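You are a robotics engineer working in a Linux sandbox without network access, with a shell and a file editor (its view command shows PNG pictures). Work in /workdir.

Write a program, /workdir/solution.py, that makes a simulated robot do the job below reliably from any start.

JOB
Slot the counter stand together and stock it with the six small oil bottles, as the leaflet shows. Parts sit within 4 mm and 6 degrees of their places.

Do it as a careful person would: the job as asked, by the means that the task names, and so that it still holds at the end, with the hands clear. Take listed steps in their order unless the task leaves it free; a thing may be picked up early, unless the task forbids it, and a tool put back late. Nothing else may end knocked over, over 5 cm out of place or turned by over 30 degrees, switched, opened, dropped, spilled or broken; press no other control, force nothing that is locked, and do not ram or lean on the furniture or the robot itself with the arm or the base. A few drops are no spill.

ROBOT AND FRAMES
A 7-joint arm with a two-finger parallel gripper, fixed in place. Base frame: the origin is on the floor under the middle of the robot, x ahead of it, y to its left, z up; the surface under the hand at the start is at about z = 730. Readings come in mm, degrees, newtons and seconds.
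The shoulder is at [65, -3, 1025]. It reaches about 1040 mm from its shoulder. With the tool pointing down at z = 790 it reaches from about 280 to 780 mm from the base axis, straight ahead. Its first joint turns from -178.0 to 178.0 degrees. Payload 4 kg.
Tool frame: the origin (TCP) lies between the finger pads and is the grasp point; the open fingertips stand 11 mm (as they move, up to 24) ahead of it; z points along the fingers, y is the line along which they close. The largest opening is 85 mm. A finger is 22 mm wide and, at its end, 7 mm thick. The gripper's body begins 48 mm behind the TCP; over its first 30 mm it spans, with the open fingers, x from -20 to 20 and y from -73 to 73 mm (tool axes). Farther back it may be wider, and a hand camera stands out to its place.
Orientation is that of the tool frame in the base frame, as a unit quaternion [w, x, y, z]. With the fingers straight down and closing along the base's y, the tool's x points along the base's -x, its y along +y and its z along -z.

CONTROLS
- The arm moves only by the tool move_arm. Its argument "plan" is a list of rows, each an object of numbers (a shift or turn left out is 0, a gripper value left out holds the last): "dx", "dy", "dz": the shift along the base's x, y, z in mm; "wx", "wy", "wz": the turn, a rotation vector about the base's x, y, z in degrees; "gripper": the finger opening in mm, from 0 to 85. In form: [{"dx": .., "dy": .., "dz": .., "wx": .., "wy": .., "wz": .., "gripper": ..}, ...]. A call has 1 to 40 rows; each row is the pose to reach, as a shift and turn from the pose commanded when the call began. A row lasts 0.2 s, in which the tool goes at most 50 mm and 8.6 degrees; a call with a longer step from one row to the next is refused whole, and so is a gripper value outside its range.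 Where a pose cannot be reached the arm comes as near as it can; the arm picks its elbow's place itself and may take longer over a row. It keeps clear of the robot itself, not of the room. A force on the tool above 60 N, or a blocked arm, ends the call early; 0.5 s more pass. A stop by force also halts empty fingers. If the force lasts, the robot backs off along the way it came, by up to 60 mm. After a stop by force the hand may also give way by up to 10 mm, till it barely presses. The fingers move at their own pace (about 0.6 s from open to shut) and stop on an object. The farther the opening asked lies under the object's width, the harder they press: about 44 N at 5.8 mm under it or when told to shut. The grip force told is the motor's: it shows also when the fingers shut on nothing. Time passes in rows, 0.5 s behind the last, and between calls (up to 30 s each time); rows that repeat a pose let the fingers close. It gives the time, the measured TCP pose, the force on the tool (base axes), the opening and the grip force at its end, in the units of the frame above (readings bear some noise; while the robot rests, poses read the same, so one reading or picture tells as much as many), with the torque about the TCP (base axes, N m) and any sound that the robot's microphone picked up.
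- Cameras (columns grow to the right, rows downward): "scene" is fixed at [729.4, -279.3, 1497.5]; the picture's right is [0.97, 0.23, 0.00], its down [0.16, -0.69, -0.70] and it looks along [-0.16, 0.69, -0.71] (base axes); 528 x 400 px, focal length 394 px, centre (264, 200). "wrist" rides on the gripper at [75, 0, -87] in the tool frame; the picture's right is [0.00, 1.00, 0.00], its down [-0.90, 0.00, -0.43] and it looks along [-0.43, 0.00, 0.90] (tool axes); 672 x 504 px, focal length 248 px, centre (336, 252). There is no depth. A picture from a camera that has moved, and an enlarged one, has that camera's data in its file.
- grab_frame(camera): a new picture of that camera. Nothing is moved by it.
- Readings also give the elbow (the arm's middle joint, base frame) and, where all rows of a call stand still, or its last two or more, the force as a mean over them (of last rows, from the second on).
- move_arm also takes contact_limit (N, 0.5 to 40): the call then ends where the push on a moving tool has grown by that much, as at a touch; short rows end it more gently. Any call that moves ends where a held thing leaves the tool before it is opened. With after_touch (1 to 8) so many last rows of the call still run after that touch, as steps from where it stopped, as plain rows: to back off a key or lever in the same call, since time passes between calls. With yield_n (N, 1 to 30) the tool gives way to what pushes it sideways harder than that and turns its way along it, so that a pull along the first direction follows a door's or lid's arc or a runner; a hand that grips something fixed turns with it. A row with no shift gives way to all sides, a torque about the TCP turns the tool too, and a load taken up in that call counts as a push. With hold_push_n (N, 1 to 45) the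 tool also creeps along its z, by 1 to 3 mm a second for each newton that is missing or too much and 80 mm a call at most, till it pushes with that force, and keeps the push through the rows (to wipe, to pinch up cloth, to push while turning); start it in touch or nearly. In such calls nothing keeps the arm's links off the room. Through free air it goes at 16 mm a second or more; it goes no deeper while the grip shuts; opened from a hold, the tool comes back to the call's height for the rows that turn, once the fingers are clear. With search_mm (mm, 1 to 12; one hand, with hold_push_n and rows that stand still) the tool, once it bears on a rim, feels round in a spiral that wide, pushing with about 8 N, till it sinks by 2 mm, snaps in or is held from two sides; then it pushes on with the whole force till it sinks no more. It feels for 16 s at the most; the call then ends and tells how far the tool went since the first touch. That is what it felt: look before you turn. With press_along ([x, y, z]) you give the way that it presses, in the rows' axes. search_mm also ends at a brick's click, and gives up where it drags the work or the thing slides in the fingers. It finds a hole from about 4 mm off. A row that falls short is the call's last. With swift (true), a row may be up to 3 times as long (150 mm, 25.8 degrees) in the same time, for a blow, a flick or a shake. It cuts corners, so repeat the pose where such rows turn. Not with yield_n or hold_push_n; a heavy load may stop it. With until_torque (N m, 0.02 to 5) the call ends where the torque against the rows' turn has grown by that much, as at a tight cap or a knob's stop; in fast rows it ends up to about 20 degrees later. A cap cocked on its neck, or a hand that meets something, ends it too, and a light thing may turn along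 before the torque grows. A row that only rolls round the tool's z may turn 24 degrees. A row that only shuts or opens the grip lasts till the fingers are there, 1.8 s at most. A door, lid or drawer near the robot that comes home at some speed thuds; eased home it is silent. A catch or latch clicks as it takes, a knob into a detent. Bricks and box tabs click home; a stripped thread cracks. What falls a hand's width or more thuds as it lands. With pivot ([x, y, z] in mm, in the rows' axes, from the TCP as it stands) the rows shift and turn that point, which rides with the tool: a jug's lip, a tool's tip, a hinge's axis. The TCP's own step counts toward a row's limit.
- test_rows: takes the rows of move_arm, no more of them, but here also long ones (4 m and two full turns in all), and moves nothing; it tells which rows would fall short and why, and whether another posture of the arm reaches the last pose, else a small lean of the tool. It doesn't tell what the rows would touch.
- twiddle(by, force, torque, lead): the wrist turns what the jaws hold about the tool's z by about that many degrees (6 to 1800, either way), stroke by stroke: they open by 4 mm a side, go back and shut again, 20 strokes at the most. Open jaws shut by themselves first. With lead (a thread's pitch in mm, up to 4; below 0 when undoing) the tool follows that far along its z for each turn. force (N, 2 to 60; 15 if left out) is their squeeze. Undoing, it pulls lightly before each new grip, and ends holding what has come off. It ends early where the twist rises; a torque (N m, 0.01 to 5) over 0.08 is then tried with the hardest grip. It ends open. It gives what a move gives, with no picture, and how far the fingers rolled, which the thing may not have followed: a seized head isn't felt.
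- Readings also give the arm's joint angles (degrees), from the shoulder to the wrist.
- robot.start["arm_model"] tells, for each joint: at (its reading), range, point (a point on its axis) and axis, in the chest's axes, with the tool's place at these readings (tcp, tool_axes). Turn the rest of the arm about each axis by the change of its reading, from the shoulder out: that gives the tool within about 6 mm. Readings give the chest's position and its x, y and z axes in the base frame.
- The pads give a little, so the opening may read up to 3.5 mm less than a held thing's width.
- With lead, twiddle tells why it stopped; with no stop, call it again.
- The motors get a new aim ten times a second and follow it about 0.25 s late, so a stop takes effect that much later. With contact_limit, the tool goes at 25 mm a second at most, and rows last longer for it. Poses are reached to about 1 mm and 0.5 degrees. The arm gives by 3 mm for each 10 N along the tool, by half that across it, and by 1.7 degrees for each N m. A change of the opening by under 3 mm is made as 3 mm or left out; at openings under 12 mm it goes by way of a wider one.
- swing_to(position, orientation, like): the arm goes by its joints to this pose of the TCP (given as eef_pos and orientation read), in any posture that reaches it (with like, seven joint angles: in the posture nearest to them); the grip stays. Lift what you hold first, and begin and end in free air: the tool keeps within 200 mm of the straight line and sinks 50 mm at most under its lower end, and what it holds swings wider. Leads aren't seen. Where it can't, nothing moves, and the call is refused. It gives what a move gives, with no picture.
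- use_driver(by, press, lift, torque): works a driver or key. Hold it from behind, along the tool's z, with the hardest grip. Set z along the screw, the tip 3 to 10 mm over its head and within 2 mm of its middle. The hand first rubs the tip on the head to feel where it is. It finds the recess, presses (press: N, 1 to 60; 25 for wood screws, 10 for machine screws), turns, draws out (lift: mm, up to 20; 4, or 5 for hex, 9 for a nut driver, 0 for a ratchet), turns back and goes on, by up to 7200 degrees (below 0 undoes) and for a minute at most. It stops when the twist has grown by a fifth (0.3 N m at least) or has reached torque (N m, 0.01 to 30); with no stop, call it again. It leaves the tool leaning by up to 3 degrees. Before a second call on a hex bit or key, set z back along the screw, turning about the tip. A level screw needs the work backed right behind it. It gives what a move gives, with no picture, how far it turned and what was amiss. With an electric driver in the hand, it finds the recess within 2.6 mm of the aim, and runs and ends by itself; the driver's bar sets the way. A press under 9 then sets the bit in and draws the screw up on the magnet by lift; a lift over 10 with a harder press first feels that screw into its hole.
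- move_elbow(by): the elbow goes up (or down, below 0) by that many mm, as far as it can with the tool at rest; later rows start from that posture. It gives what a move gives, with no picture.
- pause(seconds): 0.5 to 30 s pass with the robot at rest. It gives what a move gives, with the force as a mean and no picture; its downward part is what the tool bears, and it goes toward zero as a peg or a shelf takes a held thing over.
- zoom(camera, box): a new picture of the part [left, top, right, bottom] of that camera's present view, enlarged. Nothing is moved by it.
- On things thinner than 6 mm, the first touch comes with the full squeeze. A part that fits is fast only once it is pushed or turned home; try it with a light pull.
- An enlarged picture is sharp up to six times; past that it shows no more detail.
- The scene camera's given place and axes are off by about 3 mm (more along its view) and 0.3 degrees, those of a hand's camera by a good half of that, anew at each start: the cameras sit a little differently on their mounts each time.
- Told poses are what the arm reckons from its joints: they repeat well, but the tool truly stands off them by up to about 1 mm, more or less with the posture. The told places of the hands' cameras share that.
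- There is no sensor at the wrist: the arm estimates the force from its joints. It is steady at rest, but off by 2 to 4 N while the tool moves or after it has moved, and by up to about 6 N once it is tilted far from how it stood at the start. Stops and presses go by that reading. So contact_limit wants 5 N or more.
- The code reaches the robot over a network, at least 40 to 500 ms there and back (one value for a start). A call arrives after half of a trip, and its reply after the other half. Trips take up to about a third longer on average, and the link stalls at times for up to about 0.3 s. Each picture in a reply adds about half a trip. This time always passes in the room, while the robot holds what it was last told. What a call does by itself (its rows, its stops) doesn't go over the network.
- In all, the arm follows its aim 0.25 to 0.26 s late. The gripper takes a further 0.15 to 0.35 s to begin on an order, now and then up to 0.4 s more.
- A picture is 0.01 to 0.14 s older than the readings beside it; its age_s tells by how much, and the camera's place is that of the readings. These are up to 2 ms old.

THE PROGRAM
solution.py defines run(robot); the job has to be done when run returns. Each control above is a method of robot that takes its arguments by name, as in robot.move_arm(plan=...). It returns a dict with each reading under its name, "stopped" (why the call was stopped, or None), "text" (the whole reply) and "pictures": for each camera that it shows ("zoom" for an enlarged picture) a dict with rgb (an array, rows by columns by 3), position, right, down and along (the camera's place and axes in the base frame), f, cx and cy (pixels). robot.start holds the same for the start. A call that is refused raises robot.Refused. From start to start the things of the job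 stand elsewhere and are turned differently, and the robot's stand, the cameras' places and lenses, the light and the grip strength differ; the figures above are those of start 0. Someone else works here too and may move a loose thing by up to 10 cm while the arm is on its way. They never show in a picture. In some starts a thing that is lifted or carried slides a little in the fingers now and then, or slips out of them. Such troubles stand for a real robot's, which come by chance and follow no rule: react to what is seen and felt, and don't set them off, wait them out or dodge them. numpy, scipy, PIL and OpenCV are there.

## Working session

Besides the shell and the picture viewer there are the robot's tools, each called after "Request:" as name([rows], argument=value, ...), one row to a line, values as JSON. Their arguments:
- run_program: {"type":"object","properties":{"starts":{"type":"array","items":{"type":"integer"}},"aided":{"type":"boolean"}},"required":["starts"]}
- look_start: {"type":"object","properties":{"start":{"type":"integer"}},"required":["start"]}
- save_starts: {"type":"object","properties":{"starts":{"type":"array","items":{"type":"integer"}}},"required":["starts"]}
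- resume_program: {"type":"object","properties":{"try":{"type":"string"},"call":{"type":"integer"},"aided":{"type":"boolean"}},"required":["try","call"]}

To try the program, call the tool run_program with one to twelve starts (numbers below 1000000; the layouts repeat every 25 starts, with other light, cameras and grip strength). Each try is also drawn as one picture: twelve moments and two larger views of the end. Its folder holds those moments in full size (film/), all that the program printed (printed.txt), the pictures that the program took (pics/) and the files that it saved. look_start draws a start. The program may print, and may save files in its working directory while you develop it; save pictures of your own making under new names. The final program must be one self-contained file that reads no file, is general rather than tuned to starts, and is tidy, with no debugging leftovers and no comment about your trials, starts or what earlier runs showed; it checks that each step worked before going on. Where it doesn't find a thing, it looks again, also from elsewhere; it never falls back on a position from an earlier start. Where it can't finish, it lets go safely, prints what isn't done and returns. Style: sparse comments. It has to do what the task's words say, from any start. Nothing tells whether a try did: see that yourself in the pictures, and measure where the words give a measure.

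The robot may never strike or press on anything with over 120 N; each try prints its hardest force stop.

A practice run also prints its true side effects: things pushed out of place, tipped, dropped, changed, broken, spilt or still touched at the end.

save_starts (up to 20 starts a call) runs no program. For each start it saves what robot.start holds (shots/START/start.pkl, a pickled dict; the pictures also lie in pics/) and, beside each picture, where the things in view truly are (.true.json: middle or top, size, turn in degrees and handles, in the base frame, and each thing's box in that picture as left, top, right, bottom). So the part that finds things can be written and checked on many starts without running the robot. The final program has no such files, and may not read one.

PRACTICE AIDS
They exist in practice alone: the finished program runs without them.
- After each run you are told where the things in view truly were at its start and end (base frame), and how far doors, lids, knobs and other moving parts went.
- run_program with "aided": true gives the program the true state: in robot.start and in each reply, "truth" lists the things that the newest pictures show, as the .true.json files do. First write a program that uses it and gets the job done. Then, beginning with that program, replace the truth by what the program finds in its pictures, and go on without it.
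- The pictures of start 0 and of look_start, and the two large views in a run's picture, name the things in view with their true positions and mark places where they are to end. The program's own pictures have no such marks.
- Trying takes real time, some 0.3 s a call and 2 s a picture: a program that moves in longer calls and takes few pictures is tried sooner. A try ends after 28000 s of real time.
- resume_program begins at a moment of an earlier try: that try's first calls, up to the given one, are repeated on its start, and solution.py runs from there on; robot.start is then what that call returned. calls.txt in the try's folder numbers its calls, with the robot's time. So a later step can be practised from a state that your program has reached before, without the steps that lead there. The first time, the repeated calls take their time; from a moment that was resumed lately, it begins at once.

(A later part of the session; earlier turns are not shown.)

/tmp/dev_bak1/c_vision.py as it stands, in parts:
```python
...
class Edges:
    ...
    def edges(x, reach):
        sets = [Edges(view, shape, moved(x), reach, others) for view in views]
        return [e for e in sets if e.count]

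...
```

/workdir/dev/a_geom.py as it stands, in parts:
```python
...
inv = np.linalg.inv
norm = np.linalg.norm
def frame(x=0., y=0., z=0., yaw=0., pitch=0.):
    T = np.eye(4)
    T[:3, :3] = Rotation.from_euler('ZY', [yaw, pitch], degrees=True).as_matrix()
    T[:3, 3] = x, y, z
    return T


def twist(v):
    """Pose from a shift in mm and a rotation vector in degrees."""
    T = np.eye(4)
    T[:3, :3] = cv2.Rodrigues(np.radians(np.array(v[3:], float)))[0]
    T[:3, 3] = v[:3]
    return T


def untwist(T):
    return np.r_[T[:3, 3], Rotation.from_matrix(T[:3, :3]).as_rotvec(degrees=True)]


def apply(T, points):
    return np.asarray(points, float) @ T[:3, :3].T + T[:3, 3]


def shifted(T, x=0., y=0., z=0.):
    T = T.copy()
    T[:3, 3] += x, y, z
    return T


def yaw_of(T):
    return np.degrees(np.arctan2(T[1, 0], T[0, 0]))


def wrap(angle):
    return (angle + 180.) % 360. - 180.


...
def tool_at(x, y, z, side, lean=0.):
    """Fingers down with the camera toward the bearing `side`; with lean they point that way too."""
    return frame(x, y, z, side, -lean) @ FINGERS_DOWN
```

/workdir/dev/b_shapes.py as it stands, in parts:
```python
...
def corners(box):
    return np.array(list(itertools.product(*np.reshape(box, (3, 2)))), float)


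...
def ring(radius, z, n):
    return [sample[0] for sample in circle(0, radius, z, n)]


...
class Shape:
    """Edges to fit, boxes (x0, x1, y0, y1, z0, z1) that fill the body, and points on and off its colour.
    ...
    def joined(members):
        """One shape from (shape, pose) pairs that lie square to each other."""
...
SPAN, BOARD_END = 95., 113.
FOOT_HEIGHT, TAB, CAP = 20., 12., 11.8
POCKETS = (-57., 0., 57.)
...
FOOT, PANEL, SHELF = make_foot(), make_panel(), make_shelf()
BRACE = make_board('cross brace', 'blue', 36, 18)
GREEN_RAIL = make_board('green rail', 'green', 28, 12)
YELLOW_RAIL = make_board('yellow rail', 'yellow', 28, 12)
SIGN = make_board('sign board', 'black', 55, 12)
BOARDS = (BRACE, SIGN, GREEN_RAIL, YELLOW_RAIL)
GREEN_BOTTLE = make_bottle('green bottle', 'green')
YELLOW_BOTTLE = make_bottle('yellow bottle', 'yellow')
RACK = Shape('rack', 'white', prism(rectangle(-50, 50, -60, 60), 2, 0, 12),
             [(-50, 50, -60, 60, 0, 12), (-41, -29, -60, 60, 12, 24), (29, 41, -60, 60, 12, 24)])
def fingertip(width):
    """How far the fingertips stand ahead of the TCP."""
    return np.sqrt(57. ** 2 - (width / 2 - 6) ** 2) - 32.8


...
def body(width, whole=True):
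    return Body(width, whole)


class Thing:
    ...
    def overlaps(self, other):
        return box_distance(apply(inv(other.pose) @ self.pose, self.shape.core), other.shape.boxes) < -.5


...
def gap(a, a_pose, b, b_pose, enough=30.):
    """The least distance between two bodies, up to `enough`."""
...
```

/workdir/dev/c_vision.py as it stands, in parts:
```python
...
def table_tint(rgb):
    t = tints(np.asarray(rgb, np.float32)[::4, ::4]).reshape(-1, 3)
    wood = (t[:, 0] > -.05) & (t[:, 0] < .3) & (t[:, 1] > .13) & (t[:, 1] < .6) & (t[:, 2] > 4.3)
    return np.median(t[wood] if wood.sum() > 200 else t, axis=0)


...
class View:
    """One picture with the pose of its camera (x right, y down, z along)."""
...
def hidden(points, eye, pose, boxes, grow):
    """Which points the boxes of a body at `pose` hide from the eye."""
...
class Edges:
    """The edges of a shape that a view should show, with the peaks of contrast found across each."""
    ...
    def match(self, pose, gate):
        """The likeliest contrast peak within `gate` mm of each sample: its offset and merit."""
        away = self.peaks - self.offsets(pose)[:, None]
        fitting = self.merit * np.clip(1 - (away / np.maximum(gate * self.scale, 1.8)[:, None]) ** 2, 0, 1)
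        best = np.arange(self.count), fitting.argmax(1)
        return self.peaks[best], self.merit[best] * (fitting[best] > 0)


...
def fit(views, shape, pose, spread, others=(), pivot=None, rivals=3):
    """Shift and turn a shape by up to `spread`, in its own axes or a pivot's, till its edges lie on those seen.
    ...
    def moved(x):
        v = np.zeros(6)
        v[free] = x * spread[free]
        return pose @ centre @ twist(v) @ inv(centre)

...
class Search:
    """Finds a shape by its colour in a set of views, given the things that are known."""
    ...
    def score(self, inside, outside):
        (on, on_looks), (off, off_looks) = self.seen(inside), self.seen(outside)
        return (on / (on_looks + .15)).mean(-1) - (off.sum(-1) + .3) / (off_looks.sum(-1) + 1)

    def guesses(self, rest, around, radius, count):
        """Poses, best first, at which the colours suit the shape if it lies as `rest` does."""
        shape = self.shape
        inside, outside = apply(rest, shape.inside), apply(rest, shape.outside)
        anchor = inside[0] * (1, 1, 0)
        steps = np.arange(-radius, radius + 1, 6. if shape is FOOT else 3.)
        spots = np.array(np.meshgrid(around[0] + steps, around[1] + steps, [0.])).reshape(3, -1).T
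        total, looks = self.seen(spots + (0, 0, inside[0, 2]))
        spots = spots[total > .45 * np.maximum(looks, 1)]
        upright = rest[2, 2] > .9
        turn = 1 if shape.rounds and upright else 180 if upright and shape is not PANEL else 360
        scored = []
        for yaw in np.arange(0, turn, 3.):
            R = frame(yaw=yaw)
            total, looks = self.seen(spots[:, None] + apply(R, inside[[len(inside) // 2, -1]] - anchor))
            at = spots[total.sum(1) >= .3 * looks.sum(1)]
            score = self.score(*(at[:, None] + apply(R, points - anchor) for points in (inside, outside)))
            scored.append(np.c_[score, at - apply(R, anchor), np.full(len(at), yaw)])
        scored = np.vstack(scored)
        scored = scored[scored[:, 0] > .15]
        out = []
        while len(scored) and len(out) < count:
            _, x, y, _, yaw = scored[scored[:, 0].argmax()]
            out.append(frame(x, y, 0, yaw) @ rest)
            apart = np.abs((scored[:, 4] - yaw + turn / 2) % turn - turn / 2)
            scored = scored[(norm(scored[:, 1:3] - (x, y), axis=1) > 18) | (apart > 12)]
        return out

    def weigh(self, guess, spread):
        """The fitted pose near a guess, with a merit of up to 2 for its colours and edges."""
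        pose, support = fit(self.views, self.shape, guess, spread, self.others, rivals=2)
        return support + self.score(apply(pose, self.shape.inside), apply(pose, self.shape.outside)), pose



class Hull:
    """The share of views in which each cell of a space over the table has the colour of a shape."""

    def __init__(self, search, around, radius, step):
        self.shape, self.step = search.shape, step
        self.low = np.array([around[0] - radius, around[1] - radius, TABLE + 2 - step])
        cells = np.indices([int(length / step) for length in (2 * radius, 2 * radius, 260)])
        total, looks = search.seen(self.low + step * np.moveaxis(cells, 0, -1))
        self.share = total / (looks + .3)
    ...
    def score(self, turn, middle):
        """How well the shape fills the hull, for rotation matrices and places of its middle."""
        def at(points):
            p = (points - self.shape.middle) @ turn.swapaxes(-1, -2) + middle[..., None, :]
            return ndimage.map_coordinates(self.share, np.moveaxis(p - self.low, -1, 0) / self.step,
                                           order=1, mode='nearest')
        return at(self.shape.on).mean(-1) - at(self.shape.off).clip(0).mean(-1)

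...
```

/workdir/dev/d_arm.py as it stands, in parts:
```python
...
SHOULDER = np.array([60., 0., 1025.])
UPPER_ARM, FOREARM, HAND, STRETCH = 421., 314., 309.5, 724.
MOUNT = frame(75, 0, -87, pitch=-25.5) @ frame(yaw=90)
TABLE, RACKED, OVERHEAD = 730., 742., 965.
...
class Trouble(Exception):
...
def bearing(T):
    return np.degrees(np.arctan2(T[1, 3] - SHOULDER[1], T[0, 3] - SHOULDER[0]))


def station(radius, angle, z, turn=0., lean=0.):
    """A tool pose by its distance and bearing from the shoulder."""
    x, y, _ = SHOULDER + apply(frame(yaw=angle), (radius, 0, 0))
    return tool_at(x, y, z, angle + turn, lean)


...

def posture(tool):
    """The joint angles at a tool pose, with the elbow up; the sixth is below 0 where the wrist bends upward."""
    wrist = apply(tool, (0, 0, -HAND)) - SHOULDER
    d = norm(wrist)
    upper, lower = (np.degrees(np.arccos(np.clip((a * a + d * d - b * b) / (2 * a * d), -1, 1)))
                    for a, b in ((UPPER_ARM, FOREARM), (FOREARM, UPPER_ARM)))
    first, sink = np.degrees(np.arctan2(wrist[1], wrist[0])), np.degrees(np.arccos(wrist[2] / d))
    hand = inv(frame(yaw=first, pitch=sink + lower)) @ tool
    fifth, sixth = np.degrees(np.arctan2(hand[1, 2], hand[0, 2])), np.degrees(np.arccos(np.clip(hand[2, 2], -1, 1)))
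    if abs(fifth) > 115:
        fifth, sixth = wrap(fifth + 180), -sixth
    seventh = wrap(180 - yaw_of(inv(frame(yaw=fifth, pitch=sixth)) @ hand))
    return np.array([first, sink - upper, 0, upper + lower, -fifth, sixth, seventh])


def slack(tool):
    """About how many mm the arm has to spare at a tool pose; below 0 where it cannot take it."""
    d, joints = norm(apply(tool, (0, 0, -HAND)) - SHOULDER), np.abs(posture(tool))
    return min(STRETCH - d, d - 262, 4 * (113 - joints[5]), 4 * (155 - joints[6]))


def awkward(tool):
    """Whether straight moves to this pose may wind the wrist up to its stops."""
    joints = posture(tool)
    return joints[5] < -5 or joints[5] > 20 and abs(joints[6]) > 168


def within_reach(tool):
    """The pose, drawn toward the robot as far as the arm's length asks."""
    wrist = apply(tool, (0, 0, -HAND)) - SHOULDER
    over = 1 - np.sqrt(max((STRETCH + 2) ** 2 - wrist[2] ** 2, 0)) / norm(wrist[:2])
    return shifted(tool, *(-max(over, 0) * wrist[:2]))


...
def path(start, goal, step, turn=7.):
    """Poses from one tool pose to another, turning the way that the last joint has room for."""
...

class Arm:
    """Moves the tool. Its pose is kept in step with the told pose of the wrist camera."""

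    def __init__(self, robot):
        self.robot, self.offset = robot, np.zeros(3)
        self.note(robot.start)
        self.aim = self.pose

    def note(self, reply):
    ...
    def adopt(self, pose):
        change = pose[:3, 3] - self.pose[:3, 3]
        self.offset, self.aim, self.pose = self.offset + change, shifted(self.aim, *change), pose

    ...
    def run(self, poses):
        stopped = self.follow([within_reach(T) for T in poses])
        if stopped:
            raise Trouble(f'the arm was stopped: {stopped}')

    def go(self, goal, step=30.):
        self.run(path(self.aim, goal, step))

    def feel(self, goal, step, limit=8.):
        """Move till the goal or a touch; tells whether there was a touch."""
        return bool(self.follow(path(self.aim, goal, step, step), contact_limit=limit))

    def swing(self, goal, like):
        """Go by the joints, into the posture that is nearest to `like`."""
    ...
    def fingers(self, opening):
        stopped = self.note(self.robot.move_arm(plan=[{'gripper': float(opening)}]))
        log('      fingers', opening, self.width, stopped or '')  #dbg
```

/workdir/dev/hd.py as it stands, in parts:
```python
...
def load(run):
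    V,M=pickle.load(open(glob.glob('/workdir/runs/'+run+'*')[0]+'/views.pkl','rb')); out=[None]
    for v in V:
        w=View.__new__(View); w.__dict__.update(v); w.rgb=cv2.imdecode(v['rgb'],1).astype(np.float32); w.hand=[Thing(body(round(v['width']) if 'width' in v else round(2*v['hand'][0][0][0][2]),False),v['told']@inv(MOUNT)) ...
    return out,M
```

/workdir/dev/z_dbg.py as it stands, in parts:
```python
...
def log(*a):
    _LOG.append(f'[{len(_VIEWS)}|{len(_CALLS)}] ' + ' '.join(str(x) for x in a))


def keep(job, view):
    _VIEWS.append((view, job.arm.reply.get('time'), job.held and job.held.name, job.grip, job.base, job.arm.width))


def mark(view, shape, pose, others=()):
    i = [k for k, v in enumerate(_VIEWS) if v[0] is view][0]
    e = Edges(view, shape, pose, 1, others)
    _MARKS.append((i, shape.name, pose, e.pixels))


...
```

```bash
cd /workdir; cp -r dev /tmp/dev_bak4; python - <<'E'
import re
p='/workdir/dev/d_arm.py'; s=open(p).read()
a=s.index('def posture(tool):'); b=s.index('def within_reach(tool):')
s=s[:a]+'''def posture(tool):
    """The joint angles at a tool pose, with the elbow up."""
    wrist = apply(tool, (0, 0, -HAND)) - SHOULDER
    d = norm(wrist)
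    upper, lower = (np.degrees(np.arccos(np.clip((a * a + d * d - b * b) / (2 * a * d), -1, 1)))
                    for a, b in ((UPPER_ARM, FOREARM), (FOREARM, UPPER_ARM)))
    first, sink = np.degrees(np.arctan2(wrist[1], wrist[0])), np.degrees(np.arccos(wrist[2] / d))
    hand = inv(frame(yaw=first, pitch=sink + lower)) @ tool
    fifth, sixth = np.degrees(np.arctan2(hand[1, 2], hand[0, 2])), np.degrees(np.arccos(np.clip(hand[2, 2], -1, 1)))
    seventh = wrap(180 - yaw_of(inv(frame(yaw=fifth, pitch=sixth)) @ hand))
    return np.array([first, sink - upper, 0, upper + lower, -fifth, sixth, seventh])


def tool_of(joints):
    return (frame(*SHOULDER, yaw=joints[0], pitch=joints[1]) @ frame(z=UPPER_ARM, pitch=joints[3])
            @ frame(z=FOREARM, yaw=-joints[4], pitch=joints[5]) @ frame(z=HAND, yaw=180 - joints[6]))


def slack(tool):
    """About how many mm the arm has to spare at a tool pose; below 0 where it cannot take it."""
    d, (fifth, sixth, seventh) = norm(apply(tool, (0, 0, -HAND)) - SHOULDER), np.abs(posture(tool)[4:])
    return min(STRETCH - d, d - 262, 4 * min(155 - fifth, sixth - 10, 113 - sixth, 158 - seventh))


'''+s[b:]
a=s.index('class Arm:')
s=s[:a]+'''def arc(start, goal, step):
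    """Poses along a straight line that turn as the joints do when these go evenly, clear of their stops."""
    a, b = posture(within_reach(start)), posture(within_reach(goal))
    shift = goal[:3, 3] - start[:3, 3]
    n = int(max(norm(shift) / step, np.abs(b - a).sum() / 6)) + 1
    poses = []
    for t in np.linspace(0, 1, n + 1)[1:-1]:
        joints = a + t * (b - a)
        joints[5] += (65 - joints[5]) * .6 * np.sin(np.pi * t)
        poses.append(tool_of(joints))
        poses[-1][:3, 3] = start[:3, 3] + t * shift
    return poses + [goal]


'''+s[a:]
open(p,'w').write(s)

p='/workdir/dev/c_vision.py'; s=open(p).read()
old=s[s.index('    def weigh(self, guess, spread):'):s.index('class Hull:')]
new='''    def weigh(self, guess, spread):
        """The part as fitted near a guess, with a merit of up to 2 for its colours and edges."""
        shape = self.shape
        pose, support = fit(self.views, shape, guess, spread, self.others, rivals=2)
        on, off = (shape.on, shape.off) if spread[2] or guess[2, 2] < .99 else (shape.inside, shape.outside)
        return support + self.score(apply(pose, on), apply(pose, off)), Thing(shape, pose)


'''
s=s.replace(old,new)
old=s[s.index('    def guesses(self, rest, around, radius, count):'):s.index('    def weigh(')]
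new=old.replace('def guesses(self, rest, around, radius, count):','def guesses(self, z, around, radius, count):').replace('if it lies as `rest` does','if it stands at height z')
new=new.replace("inside, outside = apply(rest, shape.inside), apply(rest, shape.outside)","inside, outside = shape.inside + (0, 0, z), shape.outside + (0, 0, z)")
new=new.replace("        upright = rest[2, 2] > .9\n        turn = 1 if shape.rounds and upright else 180 if upright and shape is not PANEL else 360\n","        turn = 1 if shape.rounds else 360 if shape is PANEL else 180\n")
new=new.replace("frame(x, y, 0, yaw) @ rest","frame(x, y, z, yaw)")
s=s.replace(old,new)
open(p,'w').write(s)
E
cat > /workdir/dev/e_plan.py <<'E'


# ---------------------------------------------------------------- the plan

class Seat:
    """A part's place in the stand (x along the shelves, y to the back), and the heights where it enters a gap."""

    def __init__(self, shape, x, y, z, entries, yaw=0., dodge=0.):
        self.shape, self.entries, self.dodge = shape, entries, dodge
        self.depth, self.ledge = max(entries), min(entries)
        self.pose = frame(x, y, FOOT_HEIGHT - TAB + z, yaw)

    def way_down(self, z, bottom, radius):
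        """Offsets along a narrow helix, which is slow at the entries, so that no edge sticks on a rim."""
        offsets = []
        while z > bottom:
            z = max(bottom, z - (.2 if any(-5.5 < z - entry < 2 for entry in self.entries) else 1.))
            angle, r = len(offsets) * np.pi / 4, radius * min(1., (z - bottom) / 1.5)
            offsets.append((r * np.cos(angle), r * np.sin(angle), z))
        return offsets


FORK = (26, 14, 12)
STEPS = [*(Seat(PANEL, x, 0, 0, (TAB,), yaw=90) for x in (-SPAN, SPAN)),
         Seat(BRACE, 0, 39, 29, (45, 27, 18)),
         Seat(SHELF, 0, -39, 26, (38, 6), dodge=8), Seat(SHELF, 0, 39, 68, (38, 6), dodge=8),
         Seat(GREEN_RAIL, 0, 0, 86, FORK), Seat(YELLOW_RAIL, 0, -78, 44, FORK),
         *(Seat(GREEN_BOTTLE, x, 39, 74, (6,)) for x in POCKETS),
         *(Seat(YELLOW_BOTTLE, x, -39, 32, (6,)) for x in POCKETS),
         Seat(SIGN, 0, 78, 181, FORK)]
KIT = (PANEL, *BOARDS, SHELF, GREEN_BOTTLE, YELLOW_BOTTLE)
RACK_SLOTS = {PANEL: 42., BRACE: 0., SIGN: 0., GREEN_RAIL: -42., YELLOW_RAIL: -42.}


def hold(x, tips, lean, width):
    """The tool over x, leaning toward +x, with the lowest corner of its fingers at the height `tips`."""
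    a = np.radians(lean)
    return tool_at(x, 0, tips + fingertip(width) * np.cos(a) + 11 * abs(np.sin(a)), 0, lean)


class Grip:
    """A way to hold a part: the tool's pose and its way off in the part's frame, and how little it is liked.

    Only a firm grip is true enough for a seat; the others serve to set a fallen part upright.
    """

    def __init__(self, cost, tool, width, opening, away, firm=False):
        self.cost, self.tool, self.firm = cost, tool, firm
        self.width, self.opening, self.away = width, opening, np.array(away, float)

    def rolled(self):
        return Grip(self.cost + .5, self.tool @ frame(yaw=180), self.width, self.opening, self.away)


def flat_grips(x, z, half, sides, width, leans):
    """Grips on the edges of a part that lies on a face, with the fingertips just over the table."""
    ways = []
    for face, side, lean in itertools.product((1, -1), sides, leans):
        table, a = twist((x, face * half, z, face * 90, 0, 0)) @ frame(yaw=side), np.radians(lean)
        tool = table @ hold((11 * np.cos(a) - fingertip(width) * np.sin(a)) * (lean > 0), .5, lean, width)
        ways.append(Grip(2 + abs(lean - 30) / 15 + abs(x) / 80, tool, width, width + 20, (0, -face * 45, 0)))
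    return ways


@functools.lru_cache(None)
def grips(shape):
    """The ways to hold a part, best first."""
    top = shape.high[2]
    if shape is PANEL:
        ways = [Grip(abs(lean - 26) / 8, hold(2, 55, lean, 9), 9, 30, (0, 0, 70), True) for lean in (26, 34)]
        for x, z in ((0, 97), (78, 110), (78, 160)):
            ways += flat_grips(x, z, 4.5, (90, 270), 22, (0, 22, 30, 38))
    elif shape is SHELF:
        ways = [Grip(abs(lean - 6) / 6 + abs(x) / 15, hold(x, 2, lean, 54), 54, 70, (0, 0, 50), not x)
                for lean in (-6, 0, 6) for x in (0, -60, 60)]
    elif shape.rounds:
        ways = [Grip(abs(lean - 15) / 10, hold(-16 * np.sin(np.radians(lean)), 100, lean, 2 * CAP), 2 * CAP, 42,
                     (0, 0, 35) if lean < 50 else (-42, 0, 0), lean < 50)
                for lean in (5, 15, 25, 33, 40, 46, 55, 65, 78, 90)]
    else:
        ways = [Grip(abs(lean - 16) / 8 + (25 - cover) / 6 + abs(x) / 30,
                     hold(x - .25 * lean, max(6, top - cover), lean, 6), 6, 22, (0, 0, top + 10), lean < 30 and not x)
                for lean in (16, 24, 35, 45, 54) for cover in (25, 18, 13) for x in (0, -50, 50)]
        for x in (0, -55, 55):
            ways += flat_grips(x, top / 2, 3, (0, 180), top, (0, 22, 30, 38))[:8]
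    ways += [grip.rolled() for grip in ways if not grip.firm]
    ways = [grip for grip in ways if gap(body(grip.opening), grip.tool, shape, np.eye(4)) > 2]
    return sorted(ways, key=lambda grip: grip.cost)


def turns(shape):
    """Turns about the upright that leave a part looking the same."""
    return [frame(yaw=yaw) for yaw in range(0, 360, 15 if shape.rounds else 360 if shape is PANEL else 180)]


def nearest_turn(shape, place, pose):
    return max(turns(shape), key=lambda turn: np.sum((place @ turn)[:3, :3] * pose[:3, :3]))


def workable(base, margin):
    """Whether the arm reaches every seat of a stand at this pose."""
    def spare(seat, turn):
        tool = base @ seat.pose @ turn @ grips(seat.shape)[0].tool
        return min(slack(tool), slack(shifted(tool, z=seat.depth + 14)))
    return all(max(spare(seat, turn) for turn in turns(seat.shape)) > margin for seat in STEPS if not seat.shape.rounds)


def strain(pose, grip, rise):
    """How badly it suits the arm to hold a part at a pose, and to come there from above."""
    tool, hand = pose @ grip.tool, body(grip.opening).wire
    if np.any(apply(tool, hand)[:, 2] < TABLE + np.where(hand[:, 2] < -40, 5, .5)):
        return np.inf
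    spare = min(slack(tool), slack(shifted(tool, z=rise)))
    above = (within_reach(shifted(tool, *(pose[:3, :3] @ grip.away + (0, 0, z)))) for z in (0, 60, 130))
    if spare <= 0 or min(map(slack, above)) < -5:
        return np.inf
    return max(0, 20 - spare) / 10 + abs(posture(tool)[6]) / 120


def room(pose, grip, things):
    """The least gap, up to 12 mm, that the open hand leaves to things on its way to a part at a pose."""
    tool, away, least = pose @ grip.tool, pose[:3, :3] @ grip.away, 12.
    near = [t for t in things if norm(t.middle()[:2] - apply(tool, (0, 0, -100))[:2]) < 350]
    for shift, thing in itertools.product((0 * away, .2 * away, .5 * away, away, away + (0, 0, 45)), near):
        if least > 1:
            least = gap(body(grip.opening), within_reach(shifted(tool, *shift)), thing.shape, thing.pose, least)
    return least


def headroom(points, things, floor, margin):
    """How far points have to rise to pass over a height and these things."""
    rise = floor - points[:, 2].min()
    for thing in things:
        longest = thing.pose[:3, np.argmax(norm(thing.pose[:2, :3], axis=0) * (thing.shape.high - thing.shape.low))]
        flat = frame(*thing.pose[:2, 3], 0, np.degrees(np.arctan2(longest[1], longest[0])))
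        p = apply(inv(flat), points)
        for box in thing.shape.boxes:
            c = apply(inv(flat) @ thing.pose, corners(box))
            over = np.all((p[:, :2] > c[:, :2].min(0) - 16) & (p[:, :2] < c[:, :2].max(0) + 16), axis=1)
            if over.any():
                rise = max(rise, c[:, 2].max() + margin - p[over, 2].min())
    return rise


def on_floor(shape, pose, floor):
    return shifted(pose, z=floor - apply(pose, np.vstack([shape.wire, shape.points]))[:, 2].min())


def settled(thing):
    """The part laid exactly level on the table or in a rack, if it nearly lies so."""
    shape, pose, middle = thing.shape, thing.pose, thing.middle()
    if shape.rounds:
        pose = pose @ frame(yaw=np.degrees(np.arctan2(-pose[2, 1], -pose[2, 0])))
    axis = pose[:3, np.abs(pose[2, :3]).argmax()]
    level = twist(np.r_[middle, np.degrees(np.cross(axis * np.sign(axis[2]), (0, 0, 1)))]) @ frame(*-middle) @ pose
    for floor in (TABLE, RACKED):
        rest = on_floor(shape, level, floor)
        if norm(apply(rest, shape.wire) - apply(pose, shape.wire), axis=1).max() < 3.5:
            return Thing(shape, rest)
    return Thing(shape, pose)
E
cat > /workdir/dev/f_site.py <<'E'


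# ---------------------------------------------------------------- the workplace

class Site:
    """What is known of the table and the stand, and the looks and moves that find it out."""

    def __init__(self, robot):
        self.robot, self.arm = robot, Arm(robot)
        self.wide = robot.start['pictures']['wrist']
        self.wood = table_tint(self.wide['rgb'])
        self.lens = np.eye(4)
        self.base = self.ground = self.load = None
        self.loose, self.racks, self.done = [], [], {}

    def built(self, but=None):
        return [Thing(seat.shape, self.base @ pose) for seat, pose in self.done.items() if seat is not but]

    def surroundings(self, but=None):
        stand = [] if self.base is None else [Thing(FOOT, self.base)] + self.built(but)
        return [thing for thing in self.loose + self.racks if thing is not but] + stand

    def screens(self, but=None):
        """What may hide a part from the camera."""
        return [t for t in self.surroundings(but) if t.shape not in (FOOT, RACK)]

    def carried(self):
        return Thing(self.load.shape, self.arm.pose @ self.load.pose)

    def target(self, seat):
        """A seat's pose in the stand, following the parts that bear it as they really stand."""
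        x, y, z = seat.pose[:3, 3]
        if seat.shape.rounds:
            bearers = [(s, (x, y, z)) for s in self.done if s.shape is SHELF and s.pose[1, 3] == y]
        else:
            bearers = [(s, (s.pose[0, 3], y, z + 15)) for s in STEPS[:2] if s in self.done]
        if seat.shape is PANEL or not bearers:
            return seat.pose
        moves = np.array([apply(self.done[s] @ inv(s.pose), p) - p for s, p in bearers])
        skew = np.degrees((moves[-1, 1] - moves[0, 1]) / (2 * SPAN))
        return shifted(seat.pose, *moves.mean(0)[:2]) @ frame(yaw=skew)

    def deviation(self, seat, pose):
        """How far a part at a pose is off a seat: a shift and a turn in the seat's axes."""
        place = self.base @ self.target(seat)
        return untwist(inv(place) @ pose @ inv(nearest_turn(seat.shape, place, pose)))

    def seated(self, seat, pose):
        off = np.abs(self.deviation(seat, pose))
        shift, tilt = (3.8, 4.) if seat.shape.rounds else (3., 4.5) if seat.shape is PANEL else (3., 2.)
        return off[:3].max() < shift and off[4] < tilt and off[3] < 5.5

    def lodged(self, seat, pose):
        """Whether a part stands in the gap that leads to its seat."""
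        off = self.deviation(seat, pose)
        return abs(off[0]) < 13 and abs(off[1]) < 5 and -5 < off[2] < seat.depth - 2 and norm(off[3:5]) < 10

    def travel(self, goal):
        """Up, across and down: with an empty hand above everything, with a part no higher than need be."""
        arm, points = self.arm, body(round(self.arm.width)).wire
        if self.load:
            points = np.vstack([points, self.load.points()])
        things, floor = self.surroundings(), TABLE + 32 if self.load else OVERHEAD
        for way in (path, arc):
            line = [arm.aim] + way(arm.aim, goal, 25)
            rises = ndimage.maximum_filter1d([headroom(apply(T, points), things, floor, 22) for T in line], 3)
            z = np.array([T[2, 3] for T in line]) + rises
            z = np.minimum(np.maximum.accumulate(z), np.maximum.accumulate(z[::-1])[::-1])
            z[0], z[-1] = max(z[0], arm.aim[2, 3]), max(z[-1], goal[2, 3])
            k = np.arange(len(z))
            z = (z - 25. * np.abs(k - k[:, None])).max(1)
            line = [within_reach(shifted(T, z=height - T[2, 3])) for T, height in zip(line, z)]
            if min(map(slack, line)) > -25 and np.abs(np.diff([posture(T) for T in line], axis=0)).max() < 40:
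                break
        log('  travel by arc', round(min(map(slack, line)))) if way is arc else 0  #dbg
        near = shifted(goal, z=min(90., line[-1][2, 3] - goal[2, 3]))
        arm.run(path(arm.aim, line[0], 25) + line[1:] + path(line[-1], near, 25))
        if near[2, 3] > goal[2, 3] + .1 and arm.feel(goal, 15, 12):
            raise Trouble('something is in the way')

    def straighten(self):
        """Rise, and take the posture with the elbow up."""
        arm = self.arm
        arm.go(shifted(arm.aim, z=max(0., 1090 - arm.aim[2, 3])))
        arm.fingers(30)
        goal = station(480, bearing(arm.aim), 1090)
        arm.swing(goal, posture(goal))

    def picture(self, around=None):
        """A wrist picture, enlarged around some points if these are given."""
        self.arm.rest()
        if around is None:
            picture = self.robot.grab_frame(camera='wrist')['pictures']['wrist']
        else:
            size = np.array(self.wide['rgb'].shape[1::-1])
            q = apply(inv(self.arm.pose @ MOUNT @ self.lens), around)
            pixels = q[:, :2] / np.maximum(q[:, 2:], 1) * self.wide['f'] + (self.wide['cx'], self.wide['cy'])
            low, high = (pixels.min(0) - 14).clip(0, size), (pixels.max(0) + 14).clip(0, size)
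            span = np.ceil(np.clip(((high - low) / size).max(), .25, 1) * 168) / 168 * size
            corner = np.round((low + high - span) / 2).clip(0, size - span)
            box = [int(round(v)) for v in (*corner, *(corner + span))]
            picture = self.robot.zoom(camera='wrist', box=box)['pictures']['zoom']
        view = View(picture, self.wood)
        self.arm.adopt(view.told @ inv(MOUNT))
        view.pose = view.told @ self.lens
        view.hand = [Thing(body(round(self.arm.width), False), self.arm.pose)]
        keep(self, view)  #dbg
        return view

    def tour(self, stations, around=None):
        views = []
        for pose in stations:
            self.travel(within_reach(pose))
            views.append(self.picture(around))
        return views

    def close_up(self, thing):
        """Enlarged pictures of a part that is between the fingers."""
        shape, camera = thing.shape, self.arm.pose @ MOUNT
        points = apply(thing.pose, shape.points)
        seen = apply(inv(camera), points)
        rows = seen[:, 1] / seen[:, 2]
        shown = (seen[:, 2] > 0) & (rows > -1) & (rows < .3)
        shown &= ~hidden(points, camera[:3, 3], thing.pose, shape.boxes, -1.3)
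        if shown.sum() < 2:
            return [self.picture()]
        middle = (rows[shown].min() + rows[shown].max()) / 2
        halves = [shown] if shape.rounds else [shown & (rows < middle), shown & (rows >= middle)]
        return [self.picture(points[half]) for half in halves]

    def detect(self, views, shape, z, around, count, earlier=()):
        """Up to `count` of a part that stands at height z or where it did before, and some doubtful ones."""
        search = Search(views, shape, self.screens())
        guesses = [t.pose for t in earlier if t.pose[2, 2] > .9999] + search.guesses(z, around, 600, count + 5)
        weighed = [search.weigh(guess, (10, 10, 0, 0, 0, 0 if shape.rounds else 4)) for guess in guesses]
        taken, found, doubtful = [t for t in self.surroundings() if t.shape is not RACK], [], []
        for merit, thing in sorted(weighed, key=lambda w: -w[0]):
            if merit > .8 and not any(map(thing.overlaps, taken + found + doubtful)):
                log('  found' if len(found) < count and merit > 1.2 else '    weak', shape.name, round(merit, 2), thing.pose[:3, 3], round(yaw_of(thing.pose)), off(self, shape, thing.pose))  #dbg
                (found if len(found) < count and merit > 1.2 else doubtful).append(thing)
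        return found, doubtful

    def examine(self, guess):
        """Look at a spot from several sides; gives the part that lies there in whatever pose, or None."""
        shape, spot = guess.shape, guess.middle()
        radius, angle = norm(spot[:2] - SHOULDER[:2]), bearing(frame(*spot))
        stations = [station(max(radius + out, 330), angle + np.degrees(aside / radius), 1035, lean=lean)
                    for out, aside, lean in ((-40, -150, 20), (-170, 0, 25), (-40, 150, 20), (40, 0, 5))]
        views = self.tour(stations, np.vstack([guess.points(), spot + ring(shape.radii.max() + 15, 0, 8)]))
        search = Search(views, shape, self.surroundings() if shape is SHELF else self.screens())
        flip = twist(np.r_[shape.middle, 180, 0, 0]) @ frame(*-shape.middle)
        poses = [t.pose for t in [guess] + Hull(search, spot, 180, 3).guesses(2)]
        spread = np.r_[7, 7, 7, np.minimum(np.degrees(7 / shape.radii), 12) * (1, 1, not shape.rounds)]
        weighed = [search.weigh(pose @ turn, spread) for pose in poses for turn in (np.eye(4), flip)]
        merit, thing = max(weighed, key=lambda w: w[0])
        log('  examined', shape.name, np.array([w[0] for w in weighed]), thing.middle(), thing.pose[2, :3], off(self, shape, thing.pose))  #dbg
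        for v in views: mark(v, shape, thing.pose, search.others)  #dbg
        if merit > 1 and not any(thing.overlaps(t) for t in self.screens() if t.shape is shape):
            return settled(thing)

    def calibrate(self):
        """Find how the camera really sits on the hand, from views of the foot."""
        radius, angle = min(norm(self.base[:2, 3] - SHOULDER[:2]), 620), bearing(self.base)
        views = self.tour([station(radius + lean, angle, 1005, turn, lean)
                           for turn, lean in ((135, 0), (45, 0), (0, 25), (-45, 0), (-135, 0))],
                          Thing(FOOT, self.base).points())
        start, x = fit(views, FOOT, self.base, (10, 10, 0, 0, 0, 3))[0], np.zeros(9)

        def foot(x):
            return start @ frame(x[6], x[7], 0, x[8])

        def misses(x):
            return np.concatenate([(e.offsets(foot(x), e.view.told @ twist(x[:6])) - offset) * merit
                                   for e, offset, merit in found] + [x[:6] * (.3, .3, .3, 3, 3, 3)])

        for gate in (6, 4, 2, 1, .8):
            sets = [Edges(view, FOOT, foot(x), gate) for view in views]
            found = [(e, *e.match(foot(x), gate)) for e in sets if e.count]
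            x = least_squares(misses, x, loss='soft_l1', f_scale=.5).x
            for view in views:
                view.pose = view.told @ twist(x[:6])
        support = fit(views, FOOT, foot(x), (1, 1, 0, 0, 0, .3))[1]
        log('lens', x, support)  #dbg
        if support > .55:
            self.lens, self.base = twist(x[:6]), foot(x)
        return support > .55

    def find_foot(self):
        scene = self.robot.start['pictures']['scene']
        eye, along = np.array(scene['position']), np.array(scene['along'])
        angle = bearing(frame(*(eye + along * (TABLE - eye[2]) / along[2])))
        for shift in (0, -40, 40, 0):
            self.base = None
            views = self.tour([station(560, angle + shift + a, 1090, lean=15) for a in (20, -20)])
            self.wood = table_tint(np.vstack([view.rgb for view in views]))
            found, doubtful = self.detect(views, FOOT, TABLE, station(560, angle + shift, 0)[:2, 3], 1)
            for foot in (found + doubtful)[:1]:
                self.base = foot.pose
                if self.calibrate():
                    if abs(wrap(yaw_of(self.base) + 90 - bearing(self.base))) > 90:
                        self.base = self.base @ frame(yaw=180)
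                    return
        raise Trouble('the foot was not found')

    def find_stand(self, views):
        """Search for a stand that has been moved."""
        before = self.base
        for self.base in Search(views, FOOT, []).guesses(TABLE, before[:2, 3], 200, 6):
            if abs(wrap(yaw_of(self.base) - yaw_of(before))) > 90:
                self.base = self.base @ frame(yaw=180)
            if self.sight_foot(views, 12):
                return
        self.base = before
        raise Trouble('the stand was not found again')

    def missing(self, shape):
        return sum(s.shape is shape and s not in self.done for s in STEPS) - sum(t.shape is shape for t in self.loose)

    def take_stock(self, suspects=()):
        """Find the stand again, and all the parts that are not yet in it."""
        angle, views, earlier, doubtful = bearing(self.base), [], list(self.loose), []
        for fan in ([(560, -34, 15), (700, -20, 32), (560, 0, 15), (700, 20, 32), (560, 34, 15)],
                    [(620, 50, 25), (420, 22, 10), (420, -22, 10), (620, -50, 25)]):
            views += self.tour([station(r, angle + a, 1090, lean=lean) for r, a, lean in fan])
            if not self.sight_foot(views, 8):
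                self.find_stand(views)
            for shape in KIT:
                self.loose = [t for t in self.loose if t.shape is not shape]
                if self.missing(shape):
                    found, weak = self.detect(views, shape, RACKED if shape in RACK_SLOTS else TABLE, self.base[:2, 3],
                                              self.missing(shape), [t for t in earlier if t.shape is shape])
                    self.loose, doubtful = self.loose + found, weak[:1] + doubtful
            if not any(map(self.missing, KIT)):
                break
        for thing in self.loose:
            self.note_rack(thing)
        for shape in filter(self.missing, KIT):
            log('hunt', shape.name)  #dbg
            search = Search(views, shape, self.surroundings() if shape is SHELF else self.screens())
            guesses = Hull(search, self.base[:2, 3], 520, 6).guesses(3)
            for guess in guesses + [t for t in (*suspects, *earlier, *doubtful) if t.shape is shape]:
                if self.missing(shape) and not any(guess.overlaps(t) for t in self.screens() if t.shape is shape):
                    self.loose += filter(None, [self.examine(guess)])
        if self.ground is None:
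            points = np.vstack([t.points() for t in self.surroundings()])[:, :2]
            self.ground = cv2.convexHull(points.astype(np.float32))[:, 0]

    def note_rack(self, thing):
        """Place a rack by a part that stands in it; its y points toward the foot."""
        if thing.shape not in RACK_SLOTS or abs(thing.pose[2, 3] - RACKED) > .01:
            return
        pose = thing.pose @ frame(yaw=0 if (inv(thing.pose) @ self.base)[1, 3] > 0 else 180)
        rack = Thing(RACK, pose @ frame(0, -RACK_SLOTS[thing.shape], TABLE - RACKED))
        apart = [norm(rack.middle() - other.middle()) for other in self.racks]
        if min(apart, default=np.inf) < 6:
            self.racks[np.argmin(apart)] = rack
        elif min(apart, default=np.inf) > 170 and len(self.racks) < 2:
            self.racks.append(rack)

    def sight(self, thing, views, spread):
        """Correct a loose part's place and heading from pictures; tells whether they show it."""
        shape = thing.shape
        turn = 0 if shape.rounds and thing.pose[2, 2] > .9 else spread / 2.5
        level = inv(thing.pose) @ frame(*thing.middle(), yaw_of(thing.pose))
        pose, support = fit(views, shape, thing.pose, (spread, spread, 0, 0, 0, turn), self.screens(thing), level)
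        log('  sight', untwist(inv(thing.pose @ level) @ pose @ level), round(support, 2), off(self, shape, pose))  #dbg
        for v in views: mark(v, shape, pose, self.screens(thing))  #dbg
        if support > .6:
            thing.pose = pose
        return support > .6

    def sight_foot(self, views, spread):
        base, support = fit(views, FOOT, self.base, (spread, spread, 0, 0, 0, spread / 3), self.screens())
        log('  foot', untwist(inv(self.base) @ base), round(support, 2))  #dbg
        if support > .5:
            self.base = base
        return support > .5

    def sight_stand(self):
        """Correct the stand's pose from a look past the held part."""
        whole = Shape.joined([(FOOT, np.eye(4))] + [(s.shape, T) for s, T in self.done.items() if not s.shape.rounds])
        view = self.picture()
        screens = [self.carried()] + [t for t in self.screens() if t.shape.rounds]
        base, support = fit([view], whole, self.base, (5, 5, 0, 0, 0, 1.5), screens)
        log('  stand', untwist(inv(self.base) @ base), round(support, 2))  #dbg
        mark(view, whole, base, screens)  #dbg
        if support < .5:
            raise Trouble('the stand is not where it was')
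        self.base = base

    def sight_held(self, firm):
        """See where the part sits in the fingers; tells how far it has slid, or None if it is not seen."""
        shape = self.load.shape
        views = self.close_up(self.carried())
        part, pads = self.carried().pose, inv(self.load.pose) @ frame(z=12)
        spread = 9, 1.5, 9, 2, 8, 2
        if firm:
            pads = frame(*pads[:3, 3])
            spread = ((0, 1.5, 9, 0, 0, 1) if shape in BOARDS else (.3, 1.5, 9, 1, 3, 0) if shape.rounds else
                      (2, 1.5, 9, 1, 6, 1))
        pose, support = fit(views, shape, part, spread, pivot=pads)
        change = untwist(inv(part @ pads) @ pose @ pads)
        log('  in hand', change, round(support, 2), off(self, shape, pose))  #dbg
        for v in views: mark(v, shape, pose)  #dbg
        if support > .5:
            self.load.pose = inv(self.arm.pose) @ pose
            return norm(change[[0, 2]])

    def inspect(self, sides=(0,)):
        """Look at the stand from the front and measure where its parts sit; gives the seats that look empty."""
        stations = []
        for x in sides:
            options = [self.base @ tool_at(x, -back, z, 90, lean)
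                       for back, z, lean in ((160, 290, 38), (110, 310, 28), (50, 340, 18), (20, 340, 8))]
            stations.append(max(options, key=lambda tool: min(slack(tool), 10)))
        views = self.tour(stations, np.vstack([t.points() for t in [Thing(FOOT, self.base)] + self.built()]))
        if not self.sight_foot(views, 6) and not self.sight_foot(views, 20):
            raise Trouble('the stand is not where it was')
        empty = []
        for seat in filter(self.done.__contains__, STEPS):
            shape = seat.shape
            spread = ((1, 1.5, 5, 6, 1.5, .5) if shape is PANEL else (2, 1.5, 6, 2, 2, .5) if shape is SHELF else
                      (2, 2, 6, 3, 3, 0) if shape.rounds else (3, 1, 6, 1.5, 2, .3))
            pose, support = fit(views, shape, self.base @ self.target(seat), spread, self.screens(seat), frame(z=6))
            log('  sits', shape.name, untwist(inv(self.base @ seat.pose) @ pose), round(support, 2), off(self, shape, self.base @ seat.pose))  #dbg
            mark(views[0], shape, pose, self.screens(seat))  #dbg
            if support > .4:
                self.done[seat] = inv(self.base) @ pose
            else:
                empty.append(seat)
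        return empty
E
```

```text
(no output)
```

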